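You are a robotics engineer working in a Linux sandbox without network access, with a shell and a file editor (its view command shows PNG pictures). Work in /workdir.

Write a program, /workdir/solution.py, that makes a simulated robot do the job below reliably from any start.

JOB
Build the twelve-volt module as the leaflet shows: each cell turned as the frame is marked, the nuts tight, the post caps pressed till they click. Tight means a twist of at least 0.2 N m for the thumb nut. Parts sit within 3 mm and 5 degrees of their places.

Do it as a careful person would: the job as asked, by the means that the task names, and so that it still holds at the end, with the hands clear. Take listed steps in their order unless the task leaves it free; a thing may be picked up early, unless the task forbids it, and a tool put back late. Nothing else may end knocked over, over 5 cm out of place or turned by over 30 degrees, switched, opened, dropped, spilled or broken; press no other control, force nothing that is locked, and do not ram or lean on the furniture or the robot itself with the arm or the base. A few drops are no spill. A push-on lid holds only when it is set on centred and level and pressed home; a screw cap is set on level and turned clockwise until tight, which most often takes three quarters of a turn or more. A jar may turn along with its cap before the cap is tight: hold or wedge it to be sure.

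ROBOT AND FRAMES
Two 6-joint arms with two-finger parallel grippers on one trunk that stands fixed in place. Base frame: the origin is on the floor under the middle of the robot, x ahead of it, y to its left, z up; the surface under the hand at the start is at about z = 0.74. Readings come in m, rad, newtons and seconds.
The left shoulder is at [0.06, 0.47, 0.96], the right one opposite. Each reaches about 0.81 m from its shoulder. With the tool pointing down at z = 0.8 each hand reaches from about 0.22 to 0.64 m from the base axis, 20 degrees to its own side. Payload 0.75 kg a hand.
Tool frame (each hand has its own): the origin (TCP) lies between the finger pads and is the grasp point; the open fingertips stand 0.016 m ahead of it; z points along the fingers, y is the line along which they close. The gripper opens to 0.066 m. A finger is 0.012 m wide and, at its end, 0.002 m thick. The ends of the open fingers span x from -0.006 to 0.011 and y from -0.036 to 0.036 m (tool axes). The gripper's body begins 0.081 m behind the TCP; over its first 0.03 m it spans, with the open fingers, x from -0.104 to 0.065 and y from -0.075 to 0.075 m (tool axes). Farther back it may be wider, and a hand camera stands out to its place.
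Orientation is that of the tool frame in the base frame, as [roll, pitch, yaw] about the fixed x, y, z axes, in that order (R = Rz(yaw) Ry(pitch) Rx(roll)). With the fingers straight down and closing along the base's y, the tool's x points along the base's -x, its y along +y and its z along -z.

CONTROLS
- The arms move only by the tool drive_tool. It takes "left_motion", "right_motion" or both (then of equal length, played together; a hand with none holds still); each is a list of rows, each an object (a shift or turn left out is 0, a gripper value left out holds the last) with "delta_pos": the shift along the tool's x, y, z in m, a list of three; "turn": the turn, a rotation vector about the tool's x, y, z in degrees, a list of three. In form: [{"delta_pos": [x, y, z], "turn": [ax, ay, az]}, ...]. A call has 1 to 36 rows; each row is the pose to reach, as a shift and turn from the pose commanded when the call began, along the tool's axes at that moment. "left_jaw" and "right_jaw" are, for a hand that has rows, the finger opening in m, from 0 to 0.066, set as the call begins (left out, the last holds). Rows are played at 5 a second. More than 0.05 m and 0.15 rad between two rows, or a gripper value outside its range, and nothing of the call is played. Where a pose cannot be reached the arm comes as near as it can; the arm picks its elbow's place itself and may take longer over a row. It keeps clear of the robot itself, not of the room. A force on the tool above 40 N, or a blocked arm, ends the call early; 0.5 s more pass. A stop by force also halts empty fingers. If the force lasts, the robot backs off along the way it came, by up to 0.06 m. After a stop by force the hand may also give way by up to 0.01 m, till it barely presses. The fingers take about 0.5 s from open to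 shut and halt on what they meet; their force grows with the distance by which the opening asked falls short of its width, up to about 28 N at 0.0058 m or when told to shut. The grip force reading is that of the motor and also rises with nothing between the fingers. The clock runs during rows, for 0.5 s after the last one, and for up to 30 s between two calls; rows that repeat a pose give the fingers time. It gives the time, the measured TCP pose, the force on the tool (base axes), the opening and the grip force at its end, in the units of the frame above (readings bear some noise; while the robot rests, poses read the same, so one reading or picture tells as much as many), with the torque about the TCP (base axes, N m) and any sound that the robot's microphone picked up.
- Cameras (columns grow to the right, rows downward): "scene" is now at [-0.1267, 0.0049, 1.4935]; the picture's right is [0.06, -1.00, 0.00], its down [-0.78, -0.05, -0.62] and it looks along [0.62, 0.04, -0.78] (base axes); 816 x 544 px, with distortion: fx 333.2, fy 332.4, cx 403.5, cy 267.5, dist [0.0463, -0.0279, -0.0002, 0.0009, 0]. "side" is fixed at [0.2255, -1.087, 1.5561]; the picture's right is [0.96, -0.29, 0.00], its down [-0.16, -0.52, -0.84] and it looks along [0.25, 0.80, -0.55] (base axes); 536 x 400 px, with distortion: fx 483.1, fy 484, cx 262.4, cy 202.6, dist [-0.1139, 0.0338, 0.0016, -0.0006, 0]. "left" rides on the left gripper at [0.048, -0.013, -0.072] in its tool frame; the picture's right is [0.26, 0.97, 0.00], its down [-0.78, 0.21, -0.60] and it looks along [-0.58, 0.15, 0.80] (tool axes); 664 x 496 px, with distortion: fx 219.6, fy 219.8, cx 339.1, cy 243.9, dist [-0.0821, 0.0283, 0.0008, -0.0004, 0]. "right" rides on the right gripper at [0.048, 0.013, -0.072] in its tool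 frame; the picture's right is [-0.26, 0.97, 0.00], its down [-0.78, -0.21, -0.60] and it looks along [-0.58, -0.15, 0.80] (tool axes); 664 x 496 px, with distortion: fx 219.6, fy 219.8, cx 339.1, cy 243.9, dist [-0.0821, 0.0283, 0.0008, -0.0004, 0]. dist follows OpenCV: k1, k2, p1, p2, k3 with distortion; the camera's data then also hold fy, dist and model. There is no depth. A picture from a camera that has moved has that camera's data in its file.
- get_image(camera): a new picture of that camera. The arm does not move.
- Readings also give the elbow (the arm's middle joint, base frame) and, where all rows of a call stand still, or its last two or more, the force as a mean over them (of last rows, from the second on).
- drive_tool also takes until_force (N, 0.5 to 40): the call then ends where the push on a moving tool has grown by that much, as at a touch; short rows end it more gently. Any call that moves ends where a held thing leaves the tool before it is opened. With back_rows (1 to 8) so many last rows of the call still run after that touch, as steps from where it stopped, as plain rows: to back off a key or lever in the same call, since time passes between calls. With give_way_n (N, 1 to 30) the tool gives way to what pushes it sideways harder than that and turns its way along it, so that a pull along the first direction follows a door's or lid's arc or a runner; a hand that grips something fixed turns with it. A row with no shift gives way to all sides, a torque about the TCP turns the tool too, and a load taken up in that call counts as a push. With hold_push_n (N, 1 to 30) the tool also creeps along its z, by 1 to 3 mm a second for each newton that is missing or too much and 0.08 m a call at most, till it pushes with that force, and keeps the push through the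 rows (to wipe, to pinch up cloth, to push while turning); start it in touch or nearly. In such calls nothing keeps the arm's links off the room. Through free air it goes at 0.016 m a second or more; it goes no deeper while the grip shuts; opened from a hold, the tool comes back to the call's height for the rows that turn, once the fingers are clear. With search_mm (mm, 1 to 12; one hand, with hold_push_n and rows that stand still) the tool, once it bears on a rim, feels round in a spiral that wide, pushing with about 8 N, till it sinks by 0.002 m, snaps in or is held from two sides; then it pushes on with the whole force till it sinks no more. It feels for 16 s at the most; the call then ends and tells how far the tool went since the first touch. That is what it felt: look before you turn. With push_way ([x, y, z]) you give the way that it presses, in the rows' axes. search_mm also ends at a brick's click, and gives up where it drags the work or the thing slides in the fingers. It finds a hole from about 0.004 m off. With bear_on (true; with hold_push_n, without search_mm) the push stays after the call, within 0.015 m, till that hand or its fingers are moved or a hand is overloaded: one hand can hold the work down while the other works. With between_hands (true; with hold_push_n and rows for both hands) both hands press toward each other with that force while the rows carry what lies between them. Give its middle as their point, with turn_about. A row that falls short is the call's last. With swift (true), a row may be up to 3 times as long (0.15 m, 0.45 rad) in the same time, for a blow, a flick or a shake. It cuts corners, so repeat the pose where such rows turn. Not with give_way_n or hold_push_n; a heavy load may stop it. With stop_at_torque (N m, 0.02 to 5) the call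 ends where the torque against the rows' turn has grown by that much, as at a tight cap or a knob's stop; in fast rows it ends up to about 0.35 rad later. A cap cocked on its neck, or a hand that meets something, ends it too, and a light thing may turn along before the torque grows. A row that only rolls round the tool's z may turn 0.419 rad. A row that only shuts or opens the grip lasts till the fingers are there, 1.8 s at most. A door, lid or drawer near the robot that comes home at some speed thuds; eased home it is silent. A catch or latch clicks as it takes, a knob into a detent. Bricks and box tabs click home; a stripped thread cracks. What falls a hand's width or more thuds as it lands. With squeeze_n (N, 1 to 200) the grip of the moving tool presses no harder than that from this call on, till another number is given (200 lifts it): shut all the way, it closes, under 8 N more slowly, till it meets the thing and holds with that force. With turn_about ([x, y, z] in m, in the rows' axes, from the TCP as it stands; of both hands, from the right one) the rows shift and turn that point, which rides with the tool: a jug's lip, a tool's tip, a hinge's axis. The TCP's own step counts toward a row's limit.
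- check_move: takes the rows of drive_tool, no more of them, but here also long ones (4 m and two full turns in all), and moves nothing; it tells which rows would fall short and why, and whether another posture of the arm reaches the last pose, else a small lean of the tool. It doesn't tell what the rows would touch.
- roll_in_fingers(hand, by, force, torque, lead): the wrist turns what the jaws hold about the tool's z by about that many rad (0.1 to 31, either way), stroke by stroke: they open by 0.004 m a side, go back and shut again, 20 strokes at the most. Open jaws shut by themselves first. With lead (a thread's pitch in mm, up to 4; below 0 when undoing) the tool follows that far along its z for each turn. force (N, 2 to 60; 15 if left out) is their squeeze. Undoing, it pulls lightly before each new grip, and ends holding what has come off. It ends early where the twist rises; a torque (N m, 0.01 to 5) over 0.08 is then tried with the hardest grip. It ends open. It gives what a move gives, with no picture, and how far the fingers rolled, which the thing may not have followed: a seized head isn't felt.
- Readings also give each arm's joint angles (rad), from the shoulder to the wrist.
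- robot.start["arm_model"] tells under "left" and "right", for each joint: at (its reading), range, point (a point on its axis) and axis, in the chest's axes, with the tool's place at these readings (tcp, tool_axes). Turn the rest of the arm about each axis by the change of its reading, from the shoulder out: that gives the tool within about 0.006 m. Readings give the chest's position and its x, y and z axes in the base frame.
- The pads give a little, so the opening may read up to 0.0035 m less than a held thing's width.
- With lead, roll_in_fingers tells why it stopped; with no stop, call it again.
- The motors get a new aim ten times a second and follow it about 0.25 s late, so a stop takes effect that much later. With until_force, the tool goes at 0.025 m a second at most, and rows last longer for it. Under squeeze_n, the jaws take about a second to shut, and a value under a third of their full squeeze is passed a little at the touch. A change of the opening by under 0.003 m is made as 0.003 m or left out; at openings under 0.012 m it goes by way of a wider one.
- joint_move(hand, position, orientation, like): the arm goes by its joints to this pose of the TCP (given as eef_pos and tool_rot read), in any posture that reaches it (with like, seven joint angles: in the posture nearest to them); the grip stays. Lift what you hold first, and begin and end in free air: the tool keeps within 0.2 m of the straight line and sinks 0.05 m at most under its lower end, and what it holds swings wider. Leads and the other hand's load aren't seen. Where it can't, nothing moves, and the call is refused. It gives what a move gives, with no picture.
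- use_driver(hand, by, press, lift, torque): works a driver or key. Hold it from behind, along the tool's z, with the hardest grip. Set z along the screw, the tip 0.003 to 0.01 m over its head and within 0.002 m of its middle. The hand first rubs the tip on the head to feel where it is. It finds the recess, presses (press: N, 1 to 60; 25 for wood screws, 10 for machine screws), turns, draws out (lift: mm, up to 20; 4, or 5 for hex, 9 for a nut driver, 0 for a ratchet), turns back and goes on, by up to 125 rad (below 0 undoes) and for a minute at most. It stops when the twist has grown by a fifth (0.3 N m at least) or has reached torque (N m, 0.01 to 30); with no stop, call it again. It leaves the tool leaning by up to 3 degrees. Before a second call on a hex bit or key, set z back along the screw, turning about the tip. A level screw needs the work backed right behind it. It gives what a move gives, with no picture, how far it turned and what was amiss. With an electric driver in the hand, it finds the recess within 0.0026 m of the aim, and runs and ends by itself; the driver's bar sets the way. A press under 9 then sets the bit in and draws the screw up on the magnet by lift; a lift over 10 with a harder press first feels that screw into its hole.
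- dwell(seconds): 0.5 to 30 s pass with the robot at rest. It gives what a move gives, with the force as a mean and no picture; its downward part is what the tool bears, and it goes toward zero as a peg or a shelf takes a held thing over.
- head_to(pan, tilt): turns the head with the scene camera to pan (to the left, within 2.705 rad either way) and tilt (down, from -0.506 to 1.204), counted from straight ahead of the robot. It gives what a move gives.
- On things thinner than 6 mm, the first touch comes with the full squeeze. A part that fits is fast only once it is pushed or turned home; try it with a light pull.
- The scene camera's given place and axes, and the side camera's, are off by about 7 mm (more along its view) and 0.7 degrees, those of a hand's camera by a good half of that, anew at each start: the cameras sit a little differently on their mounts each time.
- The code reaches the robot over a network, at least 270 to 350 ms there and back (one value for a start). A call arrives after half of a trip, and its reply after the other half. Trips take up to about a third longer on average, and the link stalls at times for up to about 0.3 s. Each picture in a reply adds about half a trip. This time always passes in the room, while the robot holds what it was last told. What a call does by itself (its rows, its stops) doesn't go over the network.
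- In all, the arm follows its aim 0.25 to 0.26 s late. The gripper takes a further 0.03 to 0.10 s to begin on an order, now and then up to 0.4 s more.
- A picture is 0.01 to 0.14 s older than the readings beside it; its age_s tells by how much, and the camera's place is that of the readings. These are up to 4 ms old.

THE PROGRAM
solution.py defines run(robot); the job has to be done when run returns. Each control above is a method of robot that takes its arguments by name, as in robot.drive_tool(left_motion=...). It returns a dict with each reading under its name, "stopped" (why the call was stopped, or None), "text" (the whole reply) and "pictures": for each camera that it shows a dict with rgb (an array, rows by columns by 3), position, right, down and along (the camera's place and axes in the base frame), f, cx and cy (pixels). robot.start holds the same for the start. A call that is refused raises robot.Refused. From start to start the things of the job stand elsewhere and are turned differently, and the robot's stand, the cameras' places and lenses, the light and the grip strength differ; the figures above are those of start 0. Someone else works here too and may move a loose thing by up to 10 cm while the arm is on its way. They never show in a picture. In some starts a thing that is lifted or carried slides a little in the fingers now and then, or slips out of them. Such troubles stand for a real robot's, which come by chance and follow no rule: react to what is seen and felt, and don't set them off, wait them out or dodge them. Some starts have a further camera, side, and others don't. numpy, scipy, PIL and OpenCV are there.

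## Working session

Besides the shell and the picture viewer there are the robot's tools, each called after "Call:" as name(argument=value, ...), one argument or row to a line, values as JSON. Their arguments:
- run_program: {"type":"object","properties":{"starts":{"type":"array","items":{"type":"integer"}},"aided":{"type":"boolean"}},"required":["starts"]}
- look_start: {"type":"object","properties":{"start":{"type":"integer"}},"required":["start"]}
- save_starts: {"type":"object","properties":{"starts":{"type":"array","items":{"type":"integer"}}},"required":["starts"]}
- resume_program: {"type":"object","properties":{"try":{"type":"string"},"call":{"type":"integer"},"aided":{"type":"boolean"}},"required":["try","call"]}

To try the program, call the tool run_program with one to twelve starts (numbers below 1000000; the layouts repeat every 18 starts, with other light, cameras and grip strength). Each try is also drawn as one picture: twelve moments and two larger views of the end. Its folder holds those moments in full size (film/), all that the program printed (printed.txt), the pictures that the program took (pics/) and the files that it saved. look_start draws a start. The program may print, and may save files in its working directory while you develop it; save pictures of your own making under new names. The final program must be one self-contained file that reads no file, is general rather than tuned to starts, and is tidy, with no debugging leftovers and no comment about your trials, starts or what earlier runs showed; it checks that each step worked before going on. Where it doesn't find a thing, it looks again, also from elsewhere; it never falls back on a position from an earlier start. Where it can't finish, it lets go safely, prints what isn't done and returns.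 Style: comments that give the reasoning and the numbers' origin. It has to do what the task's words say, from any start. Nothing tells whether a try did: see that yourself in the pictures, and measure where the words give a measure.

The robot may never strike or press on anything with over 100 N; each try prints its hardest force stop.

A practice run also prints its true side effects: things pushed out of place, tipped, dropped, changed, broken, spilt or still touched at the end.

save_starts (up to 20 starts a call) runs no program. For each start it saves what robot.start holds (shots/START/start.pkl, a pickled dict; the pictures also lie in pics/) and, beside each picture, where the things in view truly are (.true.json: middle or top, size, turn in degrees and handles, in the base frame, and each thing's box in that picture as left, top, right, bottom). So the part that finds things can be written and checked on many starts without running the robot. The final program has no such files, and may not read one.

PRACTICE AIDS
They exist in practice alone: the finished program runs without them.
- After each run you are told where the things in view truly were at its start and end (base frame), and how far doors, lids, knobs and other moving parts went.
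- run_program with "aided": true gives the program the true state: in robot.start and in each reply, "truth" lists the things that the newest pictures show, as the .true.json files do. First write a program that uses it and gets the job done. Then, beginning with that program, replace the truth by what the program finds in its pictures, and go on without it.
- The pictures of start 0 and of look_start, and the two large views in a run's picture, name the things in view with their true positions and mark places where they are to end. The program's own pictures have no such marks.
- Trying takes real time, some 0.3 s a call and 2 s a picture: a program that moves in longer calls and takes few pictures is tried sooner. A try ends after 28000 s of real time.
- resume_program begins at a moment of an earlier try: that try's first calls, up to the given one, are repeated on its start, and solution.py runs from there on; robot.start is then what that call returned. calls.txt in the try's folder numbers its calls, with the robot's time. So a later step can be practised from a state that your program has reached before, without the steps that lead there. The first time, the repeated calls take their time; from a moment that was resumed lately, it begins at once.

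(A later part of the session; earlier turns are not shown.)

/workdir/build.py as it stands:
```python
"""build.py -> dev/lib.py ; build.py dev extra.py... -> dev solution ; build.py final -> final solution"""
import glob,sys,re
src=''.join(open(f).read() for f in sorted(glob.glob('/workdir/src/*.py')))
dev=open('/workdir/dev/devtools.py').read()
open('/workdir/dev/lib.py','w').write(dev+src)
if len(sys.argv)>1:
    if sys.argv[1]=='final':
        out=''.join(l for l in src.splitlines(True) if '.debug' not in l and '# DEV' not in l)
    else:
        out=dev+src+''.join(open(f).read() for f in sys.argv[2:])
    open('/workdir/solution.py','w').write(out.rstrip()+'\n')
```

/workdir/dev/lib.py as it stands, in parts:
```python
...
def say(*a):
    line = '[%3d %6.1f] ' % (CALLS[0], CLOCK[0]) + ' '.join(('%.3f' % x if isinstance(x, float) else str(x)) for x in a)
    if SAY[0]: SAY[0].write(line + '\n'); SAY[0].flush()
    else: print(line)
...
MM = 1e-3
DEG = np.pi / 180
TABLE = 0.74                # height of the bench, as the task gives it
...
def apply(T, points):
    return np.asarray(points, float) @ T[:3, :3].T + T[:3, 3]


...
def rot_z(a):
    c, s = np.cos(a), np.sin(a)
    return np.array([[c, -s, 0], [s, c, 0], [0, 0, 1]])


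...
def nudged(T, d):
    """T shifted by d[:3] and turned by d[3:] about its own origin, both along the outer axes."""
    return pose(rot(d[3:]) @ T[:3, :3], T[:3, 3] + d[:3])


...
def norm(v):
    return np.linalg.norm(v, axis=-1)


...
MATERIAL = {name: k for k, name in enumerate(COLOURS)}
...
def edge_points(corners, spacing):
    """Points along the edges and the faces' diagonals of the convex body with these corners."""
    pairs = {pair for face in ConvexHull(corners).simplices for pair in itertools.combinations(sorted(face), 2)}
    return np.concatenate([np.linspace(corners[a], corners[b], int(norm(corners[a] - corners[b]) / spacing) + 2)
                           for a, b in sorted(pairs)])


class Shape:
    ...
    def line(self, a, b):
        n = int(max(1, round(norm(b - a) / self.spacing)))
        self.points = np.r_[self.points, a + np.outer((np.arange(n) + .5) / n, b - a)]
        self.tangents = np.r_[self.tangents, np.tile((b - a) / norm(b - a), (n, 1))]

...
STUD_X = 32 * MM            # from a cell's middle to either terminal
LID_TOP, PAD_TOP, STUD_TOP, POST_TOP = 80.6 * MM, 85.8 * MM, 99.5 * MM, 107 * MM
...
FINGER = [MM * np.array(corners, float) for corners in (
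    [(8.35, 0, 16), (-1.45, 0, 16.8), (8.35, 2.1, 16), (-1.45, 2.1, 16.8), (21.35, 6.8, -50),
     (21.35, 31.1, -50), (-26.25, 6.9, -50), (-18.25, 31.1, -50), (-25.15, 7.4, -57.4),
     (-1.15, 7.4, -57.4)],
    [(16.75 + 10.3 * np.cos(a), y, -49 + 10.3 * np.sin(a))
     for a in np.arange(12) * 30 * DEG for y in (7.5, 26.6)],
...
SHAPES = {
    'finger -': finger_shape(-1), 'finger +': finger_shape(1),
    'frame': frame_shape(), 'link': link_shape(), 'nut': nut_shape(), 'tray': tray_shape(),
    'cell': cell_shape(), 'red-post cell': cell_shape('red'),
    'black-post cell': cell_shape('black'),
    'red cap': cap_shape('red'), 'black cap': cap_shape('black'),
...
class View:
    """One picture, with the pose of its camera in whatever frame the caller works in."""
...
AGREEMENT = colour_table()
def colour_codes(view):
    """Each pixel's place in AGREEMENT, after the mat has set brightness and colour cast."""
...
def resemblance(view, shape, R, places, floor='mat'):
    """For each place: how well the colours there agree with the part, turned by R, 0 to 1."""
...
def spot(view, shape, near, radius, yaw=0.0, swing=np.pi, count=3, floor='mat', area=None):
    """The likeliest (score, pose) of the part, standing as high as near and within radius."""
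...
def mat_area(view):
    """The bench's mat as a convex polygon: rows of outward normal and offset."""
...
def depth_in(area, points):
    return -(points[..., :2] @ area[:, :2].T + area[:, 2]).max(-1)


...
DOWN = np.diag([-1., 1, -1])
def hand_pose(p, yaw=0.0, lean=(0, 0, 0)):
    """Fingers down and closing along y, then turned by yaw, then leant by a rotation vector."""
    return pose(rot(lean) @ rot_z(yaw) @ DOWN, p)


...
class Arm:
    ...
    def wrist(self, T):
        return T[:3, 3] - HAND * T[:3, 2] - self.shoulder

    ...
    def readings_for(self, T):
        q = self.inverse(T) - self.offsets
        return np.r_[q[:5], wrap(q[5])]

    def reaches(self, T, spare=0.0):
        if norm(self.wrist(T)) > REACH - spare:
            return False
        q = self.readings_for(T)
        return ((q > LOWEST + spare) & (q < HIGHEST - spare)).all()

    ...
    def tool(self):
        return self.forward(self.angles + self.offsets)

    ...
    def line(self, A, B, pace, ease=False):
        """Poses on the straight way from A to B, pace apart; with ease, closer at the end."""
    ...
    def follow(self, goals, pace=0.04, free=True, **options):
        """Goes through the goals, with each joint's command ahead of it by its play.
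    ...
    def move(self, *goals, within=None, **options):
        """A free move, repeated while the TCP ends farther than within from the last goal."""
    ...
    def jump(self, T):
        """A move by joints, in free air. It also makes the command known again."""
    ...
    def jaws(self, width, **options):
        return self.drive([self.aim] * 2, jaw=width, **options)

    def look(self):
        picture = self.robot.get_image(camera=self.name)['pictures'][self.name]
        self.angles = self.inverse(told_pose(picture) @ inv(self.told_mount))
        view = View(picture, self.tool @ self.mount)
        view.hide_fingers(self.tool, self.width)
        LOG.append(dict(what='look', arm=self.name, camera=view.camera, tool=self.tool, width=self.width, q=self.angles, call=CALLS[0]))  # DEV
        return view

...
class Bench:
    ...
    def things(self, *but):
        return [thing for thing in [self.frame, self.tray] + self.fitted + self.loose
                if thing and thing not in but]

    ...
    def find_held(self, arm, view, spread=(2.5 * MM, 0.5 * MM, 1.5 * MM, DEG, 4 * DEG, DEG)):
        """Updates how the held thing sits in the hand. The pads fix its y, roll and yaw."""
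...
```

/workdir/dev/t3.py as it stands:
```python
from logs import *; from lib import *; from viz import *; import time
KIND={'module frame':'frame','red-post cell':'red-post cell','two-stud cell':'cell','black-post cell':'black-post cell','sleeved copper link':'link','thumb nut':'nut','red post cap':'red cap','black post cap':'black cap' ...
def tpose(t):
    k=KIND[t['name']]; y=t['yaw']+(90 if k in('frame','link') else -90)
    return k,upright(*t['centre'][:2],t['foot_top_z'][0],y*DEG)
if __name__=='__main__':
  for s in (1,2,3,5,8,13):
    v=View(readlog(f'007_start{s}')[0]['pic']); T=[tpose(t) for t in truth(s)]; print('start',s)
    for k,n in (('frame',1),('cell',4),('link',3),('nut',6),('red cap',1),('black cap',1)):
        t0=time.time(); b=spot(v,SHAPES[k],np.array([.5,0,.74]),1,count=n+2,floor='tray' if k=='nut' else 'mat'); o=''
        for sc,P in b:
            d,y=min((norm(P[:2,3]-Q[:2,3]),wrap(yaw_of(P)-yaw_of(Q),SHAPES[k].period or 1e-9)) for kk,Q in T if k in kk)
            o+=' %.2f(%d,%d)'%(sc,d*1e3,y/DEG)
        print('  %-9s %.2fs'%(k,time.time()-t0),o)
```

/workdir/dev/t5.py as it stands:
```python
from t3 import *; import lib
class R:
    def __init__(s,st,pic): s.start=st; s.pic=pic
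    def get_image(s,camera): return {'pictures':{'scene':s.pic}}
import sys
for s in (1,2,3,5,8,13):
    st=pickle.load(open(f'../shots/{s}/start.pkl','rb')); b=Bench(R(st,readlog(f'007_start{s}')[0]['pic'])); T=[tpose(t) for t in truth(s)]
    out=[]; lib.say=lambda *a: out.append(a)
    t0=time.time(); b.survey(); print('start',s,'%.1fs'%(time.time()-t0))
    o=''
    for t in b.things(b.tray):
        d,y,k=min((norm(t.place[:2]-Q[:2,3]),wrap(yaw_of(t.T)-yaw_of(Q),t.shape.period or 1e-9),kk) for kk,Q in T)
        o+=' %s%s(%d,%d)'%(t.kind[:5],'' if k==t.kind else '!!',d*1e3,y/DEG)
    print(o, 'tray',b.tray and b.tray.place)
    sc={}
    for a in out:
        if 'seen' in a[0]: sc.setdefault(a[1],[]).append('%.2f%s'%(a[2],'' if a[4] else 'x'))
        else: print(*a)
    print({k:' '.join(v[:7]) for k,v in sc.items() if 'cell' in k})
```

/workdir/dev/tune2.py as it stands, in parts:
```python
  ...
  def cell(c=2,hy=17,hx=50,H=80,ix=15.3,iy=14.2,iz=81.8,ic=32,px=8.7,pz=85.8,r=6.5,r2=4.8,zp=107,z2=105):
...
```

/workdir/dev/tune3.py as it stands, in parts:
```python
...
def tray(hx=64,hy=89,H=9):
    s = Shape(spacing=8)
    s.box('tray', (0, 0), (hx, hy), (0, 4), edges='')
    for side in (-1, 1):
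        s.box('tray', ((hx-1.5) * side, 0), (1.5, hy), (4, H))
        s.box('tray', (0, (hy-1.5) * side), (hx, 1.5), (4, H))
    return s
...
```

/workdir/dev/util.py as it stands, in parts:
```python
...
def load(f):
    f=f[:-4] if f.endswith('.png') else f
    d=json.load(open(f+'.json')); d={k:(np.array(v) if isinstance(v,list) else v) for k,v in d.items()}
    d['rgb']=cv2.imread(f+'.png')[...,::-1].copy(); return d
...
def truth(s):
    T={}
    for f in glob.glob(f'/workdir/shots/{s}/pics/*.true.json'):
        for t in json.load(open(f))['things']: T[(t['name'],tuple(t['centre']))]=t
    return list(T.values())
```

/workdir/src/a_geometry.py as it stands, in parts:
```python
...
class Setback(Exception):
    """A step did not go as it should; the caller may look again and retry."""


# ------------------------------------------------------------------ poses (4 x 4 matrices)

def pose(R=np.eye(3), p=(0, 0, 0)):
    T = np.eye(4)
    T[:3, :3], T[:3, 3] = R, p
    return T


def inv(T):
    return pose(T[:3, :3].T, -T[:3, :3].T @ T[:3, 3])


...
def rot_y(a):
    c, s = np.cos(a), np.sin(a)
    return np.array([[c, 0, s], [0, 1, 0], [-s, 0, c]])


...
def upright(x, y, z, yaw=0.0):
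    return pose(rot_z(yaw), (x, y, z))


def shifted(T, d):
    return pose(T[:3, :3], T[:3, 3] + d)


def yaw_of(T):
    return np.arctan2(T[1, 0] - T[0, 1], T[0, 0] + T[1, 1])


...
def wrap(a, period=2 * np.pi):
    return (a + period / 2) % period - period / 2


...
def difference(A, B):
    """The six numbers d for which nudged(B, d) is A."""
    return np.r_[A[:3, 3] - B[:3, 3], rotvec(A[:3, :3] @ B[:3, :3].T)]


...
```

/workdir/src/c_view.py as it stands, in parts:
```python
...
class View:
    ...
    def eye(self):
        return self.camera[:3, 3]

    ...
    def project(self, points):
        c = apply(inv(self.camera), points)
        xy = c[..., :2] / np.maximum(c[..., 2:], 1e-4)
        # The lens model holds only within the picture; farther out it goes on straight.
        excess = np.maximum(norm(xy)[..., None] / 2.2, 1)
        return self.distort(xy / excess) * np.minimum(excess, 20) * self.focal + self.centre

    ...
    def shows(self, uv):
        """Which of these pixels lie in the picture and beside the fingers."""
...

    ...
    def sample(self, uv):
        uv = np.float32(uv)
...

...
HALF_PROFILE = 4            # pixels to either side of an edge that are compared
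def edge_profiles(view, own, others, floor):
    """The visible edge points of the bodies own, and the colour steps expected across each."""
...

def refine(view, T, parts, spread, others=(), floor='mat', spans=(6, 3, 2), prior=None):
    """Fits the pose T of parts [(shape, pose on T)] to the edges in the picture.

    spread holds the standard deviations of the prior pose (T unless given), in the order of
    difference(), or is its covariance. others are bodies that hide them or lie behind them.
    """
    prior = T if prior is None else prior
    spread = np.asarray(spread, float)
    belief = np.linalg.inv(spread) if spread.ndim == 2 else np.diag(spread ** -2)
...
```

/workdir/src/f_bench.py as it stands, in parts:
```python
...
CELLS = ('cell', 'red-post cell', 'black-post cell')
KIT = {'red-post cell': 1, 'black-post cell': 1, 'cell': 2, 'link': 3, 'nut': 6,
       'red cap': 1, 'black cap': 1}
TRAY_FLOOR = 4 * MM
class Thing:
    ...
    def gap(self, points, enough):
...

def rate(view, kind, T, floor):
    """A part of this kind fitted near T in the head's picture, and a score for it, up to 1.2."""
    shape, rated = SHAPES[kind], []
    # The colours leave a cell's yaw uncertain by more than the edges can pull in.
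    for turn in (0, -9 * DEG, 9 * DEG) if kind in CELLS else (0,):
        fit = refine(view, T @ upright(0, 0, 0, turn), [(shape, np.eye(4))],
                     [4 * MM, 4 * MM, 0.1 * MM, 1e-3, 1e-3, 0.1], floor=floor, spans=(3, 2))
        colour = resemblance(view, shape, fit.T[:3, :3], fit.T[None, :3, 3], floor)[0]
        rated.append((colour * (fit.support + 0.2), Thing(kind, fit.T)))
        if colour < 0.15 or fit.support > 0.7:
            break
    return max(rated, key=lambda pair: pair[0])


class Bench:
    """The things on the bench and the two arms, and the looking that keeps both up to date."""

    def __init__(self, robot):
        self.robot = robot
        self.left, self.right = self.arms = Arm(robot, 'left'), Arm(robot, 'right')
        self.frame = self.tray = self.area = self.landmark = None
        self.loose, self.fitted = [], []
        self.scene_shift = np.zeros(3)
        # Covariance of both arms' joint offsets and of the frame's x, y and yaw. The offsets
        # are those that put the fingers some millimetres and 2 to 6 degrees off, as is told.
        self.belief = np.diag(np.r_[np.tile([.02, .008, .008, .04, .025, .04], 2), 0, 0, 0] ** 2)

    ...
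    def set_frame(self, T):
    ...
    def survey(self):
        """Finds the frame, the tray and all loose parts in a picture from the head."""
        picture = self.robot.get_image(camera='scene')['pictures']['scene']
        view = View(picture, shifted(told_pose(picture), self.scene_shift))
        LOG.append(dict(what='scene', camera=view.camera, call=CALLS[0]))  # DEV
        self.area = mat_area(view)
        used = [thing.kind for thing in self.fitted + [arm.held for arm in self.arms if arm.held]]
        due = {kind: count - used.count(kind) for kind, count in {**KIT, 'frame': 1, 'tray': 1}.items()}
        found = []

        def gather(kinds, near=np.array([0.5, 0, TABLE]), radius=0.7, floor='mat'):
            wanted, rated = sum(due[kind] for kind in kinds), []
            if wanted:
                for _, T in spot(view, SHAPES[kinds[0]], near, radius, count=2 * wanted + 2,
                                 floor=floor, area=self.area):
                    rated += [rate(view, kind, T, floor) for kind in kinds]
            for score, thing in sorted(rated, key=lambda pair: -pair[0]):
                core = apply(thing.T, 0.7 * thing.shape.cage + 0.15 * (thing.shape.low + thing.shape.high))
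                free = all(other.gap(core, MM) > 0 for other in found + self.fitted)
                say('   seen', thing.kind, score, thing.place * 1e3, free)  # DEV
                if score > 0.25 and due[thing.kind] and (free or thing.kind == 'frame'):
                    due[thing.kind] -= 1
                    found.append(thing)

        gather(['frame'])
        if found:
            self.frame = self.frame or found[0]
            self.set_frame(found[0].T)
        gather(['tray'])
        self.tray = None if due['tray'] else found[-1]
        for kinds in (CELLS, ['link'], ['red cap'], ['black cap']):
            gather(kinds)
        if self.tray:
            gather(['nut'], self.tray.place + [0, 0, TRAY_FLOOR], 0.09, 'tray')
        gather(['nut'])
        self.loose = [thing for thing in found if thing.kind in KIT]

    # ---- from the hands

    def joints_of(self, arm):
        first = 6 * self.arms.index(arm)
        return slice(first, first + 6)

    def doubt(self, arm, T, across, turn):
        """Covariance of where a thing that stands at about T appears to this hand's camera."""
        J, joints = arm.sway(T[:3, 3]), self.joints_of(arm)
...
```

```bash
cd /workdir && python3 - <<'E'
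p='src/c_view.py'; s=open(p).read()
s=s.replace('''def refine(view''','''def jostle(view, T, parts, radius, swing, others=(), floor='mat'):
    """The pose on a grid of shifts and turns round T whose edges the picture shows best."""
    own = [(shape, T @ local) for shape, local in parts]
    points, _, across, slope = edge_profiles(view, own, list(others), floor)
    if len(points) < 8:
        return T
    some = slice(0, None, len(points) // 120 + 1)
    arm, across, step = points[some] - T[:3, 3], across[some], slope[some, HALF_PROFILE - 1]
    pixel = norm(points - view.eye).mean() / view.focal[0]
    fine = max(pixel, radius / 7)
    ticks = fine * np.arange(-int(radius / fine), int(radius / fine) + 1)
    shifts = np.array([(x, y, 0) for x in ticks for y in ticks])
    turns = np.linspace(-swing, swing, 2 * int(swing * norm(arm[:, :2]).max() / fine) + 1)
    turns, half = turns - turns.mean(), max(1.2, 0.8 * fine / pixel) * across
    scores = []
    for turn in turns:
        uv = view.project(T[:3, 3] + shifts[:, None] + arm @ rot_z(turn).T)
        seen = view.sample(uv + half) - view.sample(uv - half)
        likeness = (seen * step).sum(2) / norm(step) / np.hypot(norm(seen), 20)
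        scores.append((np.clip(likeness, 0, 1) ** 2 * view.shows(uv)).sum(1))
    turn, shift = np.unravel_index(np.argmax(scores), np.shape(scores))
    return nudged(T, np.r_[shifts[shift], 0, 0, turns[turn]])


def refine(view''')
open(p,'w').write(s)
p='src/f_bench.py'; s=open(p).read()
a=s.index("def rate("); b=s.index("class Bench")
s=s[:a]+'''def rate(view, kind, T, floor):
    """A score up to 1.2 for a part of this kind near T in the head's picture, and that part."""
    shape = SHAPES[kind]
    parts = [(shape, np.eye(4))]
    if kind == 'cell':
        # Its colours leave a cell's pose more uncertain than the edges can pull in.
        T = jostle(view, T, parts, 16 * MM, 16 * DEG)
    fit = refine(view, T, parts, [4 * MM, 4 * MM, 0.1 * MM, 1e-3, 1e-3, 0.1], floor=floor, spans=(3, 2))
    colour = resemblance(view, shape, fit.T[:3, :3], fit.T[None, :3, 3], floor)[0]
    return colour * (fit.support + 0.2), Thing(kind, fit.T)


def brass_at(view, T, x):
    """The share of brass where a post would stand at this end of the cell."""
    axis = apply(T, [(x, 0, z) for z in np.linspace(PAD_TOP + 2 * MM, POST_TOP - 4 * MM, 6)])
    towards = view.eye - axis
    towards -= np.outer(towards @ T[:3, 2], T[:3, 2])
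    towards /= norm(towards)[:, None]
    across = np.cross(T[:3, 2], towards)
    uv = view.project(np.concatenate([axis + 7 * MM * (np.cos(a) * towards + np.sin(a) * across)
                                      for a in (-0.5, 0, 0.5)]))
    u, v = np.int32(np.round(uv[view.shows(uv)])).T
    return AGREEMENT[MATERIAL['brass'], colour_codes(view)[v, u]].sum() / max(len(u), 6)


'''+s[b:]
a=s.index("        used = [thing"); b=s.index("    # ---- from the hands")
s=s[:a]+'''        used = [thing.kind for thing in self.fitted + [arm.held for arm in self.arms if arm.held]]
        due = {kind: count - used.count(kind) for kind, count in KIT.items()}
        found = []

        def gather(kind, count, near=np.array([0.5, 0, TABLE]), radius=0.7, floor='mat'):
            spotted = spot(view, SHAPES[kind], near, radius, count=2 * count + 2, floor=floor,
                           area=self.area) if count else []
            first = len(found)
            for score, thing in sorted((rate(view, kind, T, floor) for _, T in spotted), key=lambda pair: -pair[0]):
                core = apply(thing.T, 0.7 * thing.shape.cage + 0.15 * (thing.shape.low + thing.shape.high))
                free = kind == 'frame' or all(other.gap(core, MM) > 0 for other in found + self.fitted)
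                say('   seen', thing.kind, score, thing.place * 1e3, free)  # DEV
                if score > 0.25 and free and len(found) < first + count:
                    found.append(thing)
            return found[first:]

        for frame in gather('frame', 1):
            self.frame = self.frame or frame
            self.set_frame(frame.T)
        self.tray = next(iter(gather('tray', 1)), None)
        cells = gather('cell', sum(due[kind] for kind in CELLS))
        for kind, x in (('red-post cell', STUD_X), ('black-post cell', -STUD_X)):
            say('   brass', kind, np.array([brass_at(view, cell.T, x) for cell in cells]))  # DEV
            if due[kind] and cells:
                cells.sort(key=lambda cell: brass_at(view, cell.T, x))
                cells.pop().kind = kind
        for kind in ('link', 'red cap', 'black cap'):
            gather(kind, due[kind])
        if self.tray:
            due['nut'] -= len(gather('nut', due['nut'], self.tray.place + [0, 0, TRAY_FLOOR], 0.09, 'tray'))
        gather('nut', due['nut'])
        self.loose = [thing for thing in found if thing.kind in KIT]

'''+s[b:]
open(p,'w').write(s)
E
python3 build.py; cd dev;  python3 t5.py
```

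```text
start 1 5.8s
 frame(5,0) cell(6,0) black(6,0) cell(7,0) red-p(5,0) link(6,0) link(11,0) link(9,0) red c(3,0) black(3,0) nut(6,0) nut(5,0) nut(4,0) nut(6,0) nut(4,0) nut(4,0) tray [ 0.52 -0.23  0.74]
   brass red-post cell [0.05 0.06 0.06 0.77]
   brass black-post cell [0.03 0.02 0.61]
{'cell': '0.67 0.66 0.66x 0.57 0.50 0.15x 0.12x'}
start 2 4.8s
 frame(11,0) cell(14,0) black(19,0) cell(16,0) red-p(15,0) link(11,0) link(11,0) link(11,1) red c(11,0) black(11,0) nut(10,0) nut(10,0) nut(10,0) nut(10,0) nut(11,0) nut(11,0) tray [ 0.56 -0.33  0.74]
   brass red-post cell [0.03 0.02 0.03 0.74]
   brass black-post cell [0.68 0.01 0.02]
{'cell': '0.70 0.67 0.63 0.55 0.53x 0.20x 0.11x'}
start 3 4.0s
 frame(12,0) cell(14,0) cell(17,0) black(17,0) red-p(15,0) link(16,-1) link(12,-1) link(13,0) red c(11,0) black(12,0) nut(9,0) nut(11,0) nut(9,0) nut(9,0) nut(10,0) nut(11,0) tray [ 0.51 -0.21  0.74]
   brass red-post cell [0.07 0.06 0.06 0.77]
   brass black-post cell [0.36 0.02 0.03]
{'cell': '0.71 0.67 0.63x 0.56 0.50 0.49x 0.17x'}
start 5 4.8s
 frame(6,0) cell(8,0) black(8,0) red-p(6,0) cell(6,0) link(7,0) link(7,0) link(6,0) red c(7,0) black(6,0) nut(7,0) nut(6,0) nut(6,0) nut(6,0) nut(6,0) nut(6,0) tray [ 0.53 -0.1   0.74]
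   brass red-post cell [0.06 0.05 0.49 0.04]
   brass black-post cell [0.04 0.41 0.03]
{'cell': '0.64 0.63 0.63x 0.62x 0.61 0.55 0.13x'}
start 8 3.7s
 frame(9,0) cell(12,0) red-p(11,0) black(12,0) cell(13,0) link(12,-1) link(13,0) link(13,0) red c(9,0) black(10,0) nut(12,0) nut(12,0) nut(11,0) nut(11,0) nut(11,0) nut(11,0) tray [ 0.46 -0.36  0.74]
   brass red-post cell [0.05 0.37 0.06 0.03]
   brass black-post cell [0.02 0.02 0.59]
{'cell': '0.72 0.71 0.59 0.48 0.47x 0.23x 0.07x'}
start 13 3.7s
 frame(13,-1) cell(21,0) black(20,0) red-p(17,0) cell(18,-1) link(11,0) link(10,0) link(10,-2) red c(13,0) black(15,0) nut(12,0) nut(12,0) nut(11,0) nut(12,0) nut(12,0) nut(11,0) tray [ 0.51 -0.14  0.74]
   brass red-post cell [0.04 0.05 0.63 0.08]
   brass black-post cell [0.02 0.39 0.03]
{'cell': '0.65 0.65x 0.60 0.60 0.59x 0.58 0.16x'}
```

```bash
cd /workdir && cat > src/g_handling.py <<'E'
# ------------------------------------------------------------------ taking and carrying

# Points on the hand, for keeping it clear of things. The body's box is the task's; the camera
# is taken as a cube of 24 mm round its place on either hand.
FINGER_POINTS = np.concatenate([edge_points(corners, spacing * MM) for corners, spacing in zip(FINGER, (5, 12, 12))])
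FINGER_POINTS = FINGER_POINTS[np.unique(np.round(FINGER_POINTS / (2 * MM)), axis=0, return_index=True)[1]]
BODY_POINTS = MM * np.concatenate([
    edge_points(np.array(list(itertools.product((-104, 65), (-75, 75), (-81, -150))), float), 15),
    list(itertools.product(np.linspace(-104, 65, 10), np.linspace(-75, 75, 9), [-81])),
    list(itertools.product((36, 48, 60), (-25, -8, 8, 25), (-60, -72)))])
PAD = np.array([1.0, 0, 12]) * MM       # where the pads bear: the fingers toe in, so near the tips
WIDE = 0.066


def hand_points(width):
    finger = FINGER_POINTS + [0, width / 2, 0]
    return np.concatenate([finger, finger * [1, -1, 1], BODY_POINTS])


# For each kind: where the pads may bear (mm), the tool's yaws on it (degrees), the width there
# (mm), and a cost. A cell is taken 15 mm deep at most, as the finger has to fit the 12 mm gap
# to its neighbour in the frame. The frame is taken by its middle divider.
ROUND = range(0, 360, 15)
GRIPS = {
    'frame': [((7.45, 0, 30), (0,), 11.4, 0)],
    'link': [((0, 0, 7), (90, -90), 19, 0), ((0, 0, 8), (0, 180), 16, 15)],
    'nut': [((0, 0, 13), ROUND, 24, 0)],
    **dict.fromkeys(('red cap', 'black cap'), [((0, 0, 15), ROUND, 22, 0)]),
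    **dict.fromkeys(CELLS, [((x, 0, 71), (0, 180), 34, 2 * abs(x)) for x in (0, -12, 12, -24, 24)]),
}


class Grasp:
    """The tool's pose on a thing, the thing's width there, and the opening to come in with."""

    def __init__(self, local, width, cost):
        self.local, self.width, self.cost = local, width, cost
        self.opening = width + 16 * MM


@functools.lru_cache(maxsize=None)
def grasps_of(kind):
    """All ways to take this kind of thing: from above, or pitched about the closing line."""
    grasps = []
    for point, yaws, width, cost in GRIPS[kind]:
        for yaw, pitch in itertools.product(yaws, [0] + list(range(-60, 0, 10)) + list(range(10, 66, 5))):
            R = rot_z(yaw * DEG) @ rot_y(-pitch * DEG) @ DOWN
            T = pose(R, np.array(point) * MM - R @ PAD)
            lowest = apply(T, FINGER[0])[:, 2].min()
            # Pitched backwards, the body's long side hangs low and the camera sees little.
            grasps.append(Grasp(shifted(T, [0, 0, max(0, 2.5 * MM - lowest)]), width * MM,
                                cost + abs(pitch) + 40 * (pitch < 0)))
    return grasps


def backed(T, distance):
    """T drawn back half along the fingers and half upwards."""
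    way = [0, 0, 1] - T[:3, 2]
    return shifted(T, distance * way / norm(way))


def raised(T, height):
    return shifted(T, [0, 0, height])


class Handling(Bench):
    """Moves that keep clear of what is known to stand on the bench."""

    def room(self, points, enough, *but):
        """The least distance from these points to anything on the bench, up to enough."""
        return min([enough] + [thing.gap(points, enough) for thing in self.things(*but)])

    def travel(self, arm, goal, **options):
        """Up, across and down, at the least height at which hand and load pass over everything."""
        start, points = arm.tool, hand_points(max(arm.width, options.get('jaw', 0)))
        if arm.held:
            points = np.r_[points, apply(arm.held.local, arm.held.shape.cage)]
        for height in np.arange(min(start[2, 3], goal[2, 3]), 1.1, 0.015):
            ends = [raised(T, max(0, height - T[2, 3])) for T in (start, goal)]
            way = (apply(T, points) for T in ends[:1] + arm.line(*ends, 0.015))
            if all(p[:, 2].min() > TABLE + 0.02 and self.room(p, 0.02) == 0.02 for p in way):
                break
        corners = [end for end, T in zip(ends, (start, goal)) if end[2, 3] > T[2, 3] + 2 * MM]
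        arm.move(*corners, goal, **options)

    def stand_aside(self, arm):
        """Out of the other arm's way."""
        side = np.sign(arm.shoulder[1])
        if side * arm.tool[1, 3] < 0.3:
            self.travel(arm, hand_pose((0.32, 0.34 * side, 0.94), -0.4 * side))

    def park(self):
        """Both arms out of the head's view of the bench."""
        for arm in self.arms:
            goal = hand_pose((0.25, 0.55 * np.sign(arm.shoulder[1]), 1.05))
            if norm(goal[:3, 3] - arm.tool[:3, 3]) > 0.03:
                if arm.tool[2, 3] < 0.98:
                    arm.move(raised(arm.tool, 1.0 - arm.tool[2, 3]))
                arm.jump(goal)

    def plan_grasp(self, arm, thing, usable=lambda grasp: True, blocked_by=None):
        """The best grasp that the arm reaches with room for the open hand, or None."""
        level = upright(*thing.place, yaw_of(thing.T))
        rated = []
        for grasp in grasps_of(thing.kind):
            T = level @ grasp.local
            if arm.reaches(T, 6 * MM) and usable(grasp):
                q = arm.readings_for(T)
                rated.append((grasp.cost + 3 * abs(q[5]) + 5 * abs(q[3])
                              + 1e3 * max(0, norm(arm.wrist(T)) - 0.58), grasp))
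        for _, grasp in sorted(rated, key=lambda pair: pair[0]):
            T, points = level @ grasp.local, hand_points(grasp.opening)
            if apply(T, BODY_POINTS)[:, 2].min() < TABLE + 0.012:
                continue
            way = np.concatenate([apply(backed(T, d), points) for d in (0, 0.02, 0.04, 0.06)])
            if min(self.room(way, 5 * MM, thing, self.tray), thing.gap(way, 5 * MM) + 2 * MM) >= 5 * MM:
                return grasp
        return None

    def grip(self, arm, thing, grasp, fine=False):
        """Looks, comes down on the thing and shuts the jaws on it."""
        find = self.find_frame if thing is self.frame else functools.partial(self.find, thing=thing)
        self.stand_aside(self.arms[arm is self.left])
        self.travel(arm, backed(thing.T @ grasp.local, 0.07), jaw=grasp.opening)
        for back, tolerance in ((0.035, 0.03), (0, 6 * MM)):
            change = find(arm, arm.look())
            if change > tolerance or not arm.reaches(thing.T @ grasp.local):
                raise Moved(f'the {thing.kind} stands elsewhere')
            arm.move(backed(thing.T @ grasp.local, back), pace=0.02,
                     within=None if back else (1.2 if fine else 2.5) * MM)
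        say('   at grasp', thing.kind, difference(arm.tool, thing.T @ grasp.local) * [1e3, 1e3, 1e3, 57, 57, 57])  # DEV
        reply = arm.jaws(0)
        say('   shut', arm.width, reply[arm.name + '_gripper_force'])  # DEV
        if not -4.5 * MM < arm.width - grasp.width < 2.5 * MM:
            self.let_go(arm, grasp.opening)
            raise Setback(f'the jaws missed the {thing.kind}')

    def take(self, arm, thing, grasp, fine=False):
        self.grip(arm, thing, grasp, fine)
        # The jaws centre it and line it up; along the pads it sits where it stood.
        thing.local = inv(grasp.local)
        thing.local[[0, 2], 3] = apply(inv(arm.tool), thing.place)[[0, 2]]
        self.loose.remove(thing)
        arm.held = thing

    def let_go(self, arm, opening, back=0.04):
        arm.held = None
        arm.jaws(opening)
        arm.move(backed(arm.tool, back), pace=0.02)

    def free_spot(self, arm, thing, grasp, usable, keep_clear=()):
        """A pose on the mat where the arm can set the thing and the left hand take it upright."""
        places = np.array(list(itertools.product(np.arange(0.28, 0.6, 0.02), np.arange(-0.1, 0.72, 0.02), [TABLE])))
        places = places[norm(places - self.left.shoulder)[:] < 0.63]
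        half = np.sort(thing.shape.high - thing.shape.low)[0] / 2
        for place in sorted(places, key=lambda p: 2 * norm(p - thing.place) + norm(p - self.frame.place)):
            if depth_in(self.area, place) < half + 0.025 or self.room(place[None], half + 0.03, thing) < half + 0.03:
                continue
            poses = [upright(*place, yaw) for yaw in np.arange(0, 2 * np.pi, np.pi / 12)]
            poses = [T for T in poses if arm.reaches(T @ grasp.local, 0.012)]
            for T in sorted(poses, key=lambda T: np.abs(arm.readings_for(T @ grasp.local)[[3, 5]]).sum()):
                cage = apply(T, thing.shape.cage)
                if (depth_in(self.area, cage).min() > 0.025 and self.room(cage, 0.03, thing) == 0.03
                        and all(other.gap(cage, 0.035) == 0.035 for other in keep_clear)
                        and self.room(apply(T @ grasp.local, hand_points(grasp.opening)), 0.012, thing) == 0.012):
                    before, thing.T = thing.T, T
                    fits = self.plan_grasp(self.left, thing, usable)
                    thing.T = before
                    if fits:
                        return T
        return None

    def set_down(self, arm, spot, grasp):
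        thing = arm.held
        self.travel(arm, raised(spot @ inv(thing.local), 0.022))
        self.find_held(arm, arm.look())
        # 2 mm beyond the mat, which the soft joints turn into a newton or so.
        arm.follow([raised(spot @ inv(thing.local), -2 * MM)], pace=0.012, free=False)
        T = arm.tool @ thing.local
        say('   set down', thing.kind, difference(T, spot) * [1e3, 1e3, 1e3, 57, 57, 57])  # DEV
        thing.T = upright(*T[:2, 3], TABLE, yaw_of(T))
        self.loose.append(thing)
        self.let_go(arm, grasp.opening)

    def bring_near(self, thing, usable, keep_clear=()):
        """Carries a thing to where the left hand can take it from straight above."""
        for arm in self.arms:
            grasp = self.plan_grasp(arm, thing)
            spot = grasp and self.free_spot(arm, thing, grasp, usable, keep_clear)
            if spot is not None:
                say('bring', thing.kind, arm.name, grasp.cost, thing.place * 1e3, '->', spot[:3, 3] * 1e3)  # DEV
                self.take(arm, thing, grasp)
                self.set_down(arm, spot, grasp)
                return
        raise Setback(f'neither hand gets at the {thing.kind}')


E
python3 - <<'E'
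p='/workdir/src/a_geometry.py'; s=open(p).read()
s=s.replace('''may look again and retry."""

''','''may look again and retry."""


class Moved(Setback):
    """A thing was seen, but not where the plan had it."""

''',1); open(p,'w').write(s)
E
python3 build.py; cd dev; cat > t6.py <<'E'
from t3 import *; import lib
class R:
    def __init__(s,st): s.start=st
def world(s,cls=None):
    st=pickle.load(open(f'../shots/{s}/start.pkl','rb')); b=(cls or Handling)(R(st)); T=[Thing(*tpose(t)) for t in truth(s)]
    b.frame=[t for t in T if t.kind=='frame'][0]; b.loose=[t for t in T if t.kind!='frame']
    N=np.array([t.place for t in T if t.kind=='nut']); y=[yaw_of(t.T) for t in T if t.kind=='nut'][0]
    b.tray=Thing('tray',upright(*N.mean(0)[:2],TABLE,wrap(y,np.pi/2)))
    b.area=mat_area(View(st['pictures']['scene']))
    return b
def pitch(g): return np.degrees(np.arccos(-g.local[2,2]))
if __name__=='__main__':
  for s in range(18):
    b=world(s); t0=time.time(); o=''
    for t in b.things(b.tray):
        G=[(a.name[0],b.plan_grasp(a,t)) for a in b.arms]; G=[(n,g) for n,g in G if g]
        o+=' %s:%s'%(t.kind[0]+('c' if 'cap' in t.kind else ''),'/'.join('%s%d%s'%(n,pitch(g)+.5,'' if abs(g.cost-pitch(g))<1 else '+%d'%(g.cost-pitch(g)+.5)) for n,g in G) or 'NONE(%.2f,%.2f,%d)'%(*t.place[:2],yaw_of(t.T)/DEG))
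    print(s,'%.1fs'%(time.time()-t0),o)
E
python3 t6.py
```

```text
0 0.5s  f:l30 r:l25 c:l0 c:l0 b:l25 l:r20 l:r0 l:r0 n:r0 n:r0 n:r0 n:r10 n:r0 n:r0 rc:l0/r30 bc:l0/r10
1 0.4s  f:l45 r:l0 c:l0 c:l0 b:l0 l:r15 l:r10 l:r0 n:r0 n:r0 n:r0 n:r0 n:r0 n:r0 rc:l0/r15 bc:l10/r0
2 0.5s  f:r25 r:l45 c:l0 c:l0 b:l45 l:NONE(0.73,-0.36,23) l:r0 l:r0 n:r0 n:r0 n:r0 n:r0 n:r0 n:r0 rc:l15/r0 bc:l35/r0
3 0.5s  f:l20 r:l55 c:l0 c:l10 b:l0 l:NONE(0.71,-0.28,22) l:NONE(0.64,-0.26,5) l:r0 n:r0 n:r0 n:r0 n:r0 n:r0 n:r0 rc:l0/r25 bc:l0/r10
4 0.4s  f:NONE(0.59,0.04,14) r:l25 c:l0 c:l30 b:l20 l:r10 l:NONE(0.72,-0.31,-12) l:r0 n:r0 n:r0 n:r0 n:r10 n:r0 n:r0 rc:l0/r20 bc:l0/r15
5 0.5s  f:l10 r:l0 c:l0 c:l10 b:l0 l:NONE(0.63,-0.15,18) l:r20 l:r0 n:l30/r10 n:l40/r0 n:r0 n:r20 n:r10 n:r10 rc:l0/r10 bc:l0/r40
6 0.4s  f:r25 r:l30 c:l0 c:l10 b:l0 l:r30 l:r0 l:r0 n:r0 n:r0 n:r0 n:r0 n:r0 n:r0 rc:l0/r15 bc:l0/r0
7 0.5s  f:l25 r:l25 c:l25 c:l0 b:l0 l:NONE(0.68,-0.34,35) l:r0 l:r0 n:r0 n:r0 n:r0 n:r0 n:r0 n:r0 rc:l0/r10 bc:l10/r0
8 0.5s  f:r0 r:l0 c:l30 c:l10 b:l0 l:NONE(0.67,-0.54,-9) l:r0 l:r0 n:r0 n:r0 n:r0 n:r0 n:r0 n:r0 rc:l10/r0 bc:l10/r0
9 0.4s  f:r45 r:l20 c:l0 c:l0 b:l20 l:NONE(0.74,-0.43,-18) l:NONE(0.68,-0.36,17) l:r0 n:r0 n:r0 n:r0 n:r0 n:r0 n:r0 rc:l30/r0 bc:l0/r15
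10 0.5s  f:r15 r:l45 c:l25 c:l0 b:l0 l:NONE(0.72,-0.48,-14) l:NONE(0.71,-0.34,26) l:r0 n:r0 n:r0 n:r0 n:r10 n:r0 n:r0 rc:l35/r0 bc:l15/r0
11 0.4s  f:r30 r:l40 c:l0 c:l20 b:l0 l:r0 l:r0 l:r0 n:r0 n:r0 n:r0 n:r10 n:r0 n:r0 rc:l15/r0 bc:l0/r0
12 0.4s  f:l30 r:l0 c:l25 c:l0 b:l0 l:r30 l:r0 l:r0 n:r0 n:r0 n:r0 n:r10 n:r0 n:r0 rc:l0/r0 bc:l0/r10
13 0.4s  f:l30 r:l10 c:l0 c:l10 b:l0 l:NONE(0.65,-0.23,29) l:r0 l:r0 n:l35/r0 n:r0 n:r0 n:r10 n:r0 n:r0 rc:l0/r0 bc:l0/r40
14 0.4s  f:l35/r50 r:l20 c:l0 c:l0 b:l10 l:NONE(0.77,-0.36,21) l:NONE(0.67,-0.32,2) l:r0 n:r0 n:r0 n:r0 n:r0 n:r0 n:r0 rc:l0/r25 bc:l10/r0
15 0.4s  f:NONE(0.58,0.04,9) r:l10 c:l0 c:l0 b:l0 l:NONE(0.73,-0.33,-29) l:r15 l:r0 n:r0 n:r0 n:r0 n:r10 n:r0 n:r0 rc:l0/r35 bc:l0/r0
16 0.4s  f:NONE(0.59,0.02,0) r:l0 c:l10 c:l0 b:l0 l:NONE(0.68,-0.33,9) l:r25 l:r0 n:r0 n:r0 n:r0 n:r0 n:r0 n:r0 rc:l0/r35 bc:l10/r0
17 0.4s  f:r45 r:l35 c:l0 c:l0 b:l15 l:NONE(0.77,-0.40,14) l:r0 l:r0 n:r0 n:r0 n:r0 n:r10 n:r0 n:r0 rc:l0/r0 bc:r0
```

```bash
cd /workdir && python3 - <<'E'
p='/workdir/src/g_handling.py'; s=open(p).read()
s=s.replace("""    'frame': [((7.45, 0, 30), (0,), 11.4, 0)],
""","""    'frame': [((7.45, 0, 30), (0,), 11.4, 0)] + [((-45.5, y, 36), (90, -90), 4, 60) for y in (-23, 23)],
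""")
s=s.replace("""            lowest = apply(T, FINGER[0])[:, 2].min()
""","""            # The tips stay 3 mm over the mat, or over a link's tabs.
            lowest = apply(T, FINGER[0])[:, 2].min() - (1.6 * MM if kind == 'link' and cost else 0)
""").replace("max(0, 2.5 * MM - lowest)","max(0, 3 * MM - lowest)")
open(p,'w').write(s)
E
python3 build.py; cd dev; python3 t6.py | sed 's/ n:[^ ]*//g; s/ [rb]c:[^ ]*//g'
```

```text
0 0.5s  f:l30/r20+60 r:l25 c:l0 c:l0 b:l25 l:r20 l:r0 l:r0
1 0.4s  f:l45/r20+60 r:l0 c:l0 c:l0 b:l0 l:r10+15 l:r10 l:r0
2 0.4s  f:r25 r:l45 c:l0 c:l0 b:l45 l:r30+15 l:r0 l:r0
3 0.4s  f:l20/r20+60 r:l55 c:l0 c:l10 b:l0 l:r30+15 l:r10+15 l:r0
4 0.4s  f:l20+60 r:l25 c:l0 c:l30 b:l20 l:r10 l:r35+15 l:r0
5 0.4s  f:l10 r:l0 c:l0 c:l10 b:l0 l:r20+15 l:r10+15 l:l50/r0
6 0.5s  f:r25 r:l30 c:l0 c:l10 b:l0 l:r30 l:r0 l:r0
7 0.5s  f:l25/r20+60 r:l25 c:l25 c:l0 b:l0 l:r20+15 l:r0 l:r0
8 0.5s  f:r0 r:l0 c:l30 c:l10 b:l0 l:r10+15 l:r0 l:r0
9 0.5s  f:r45 r:l20 c:l0 c:l0 b:l20 l:r30+15 l:r15+15 l:r0
10 0.4s  f:r15 r:l45 c:l25 c:l0 b:l0 l:r25+15 l:r25+15 l:r0
11 0.4s  f:r30 r:l40 c:l0 c:l20 b:l0 l:r0 l:r0 l:r0
12 0.4s  f:l30/r20+60 r:l0 c:l25 c:l0 b:l0 l:r30 l:r0 l:r0
13 0.4s  f:l30 r:l10 c:l0 c:l10 b:l0 l:r20+15 l:r0 l:r0
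14 0.4s  f:l35/r50 r:l20 c:l0 c:l0 b:l10 l:r45+15 l:r15+15 l:r0
15 0.4s  f:l20+60 r:l10 c:l0 c:l0 b:l0 l:r50+15 l:r15 l:r0
16 0.5s  f:NONE(0.59,0.02,0) r:l0 c:l10 c:l0 b:l0 l:r15+15 l:r15+15 l:r0
17 0.4s  f:l20+60/r45 r:l35 c:l0 c:l0 b:l15 l:r40+15 l:r0 l:r0
```

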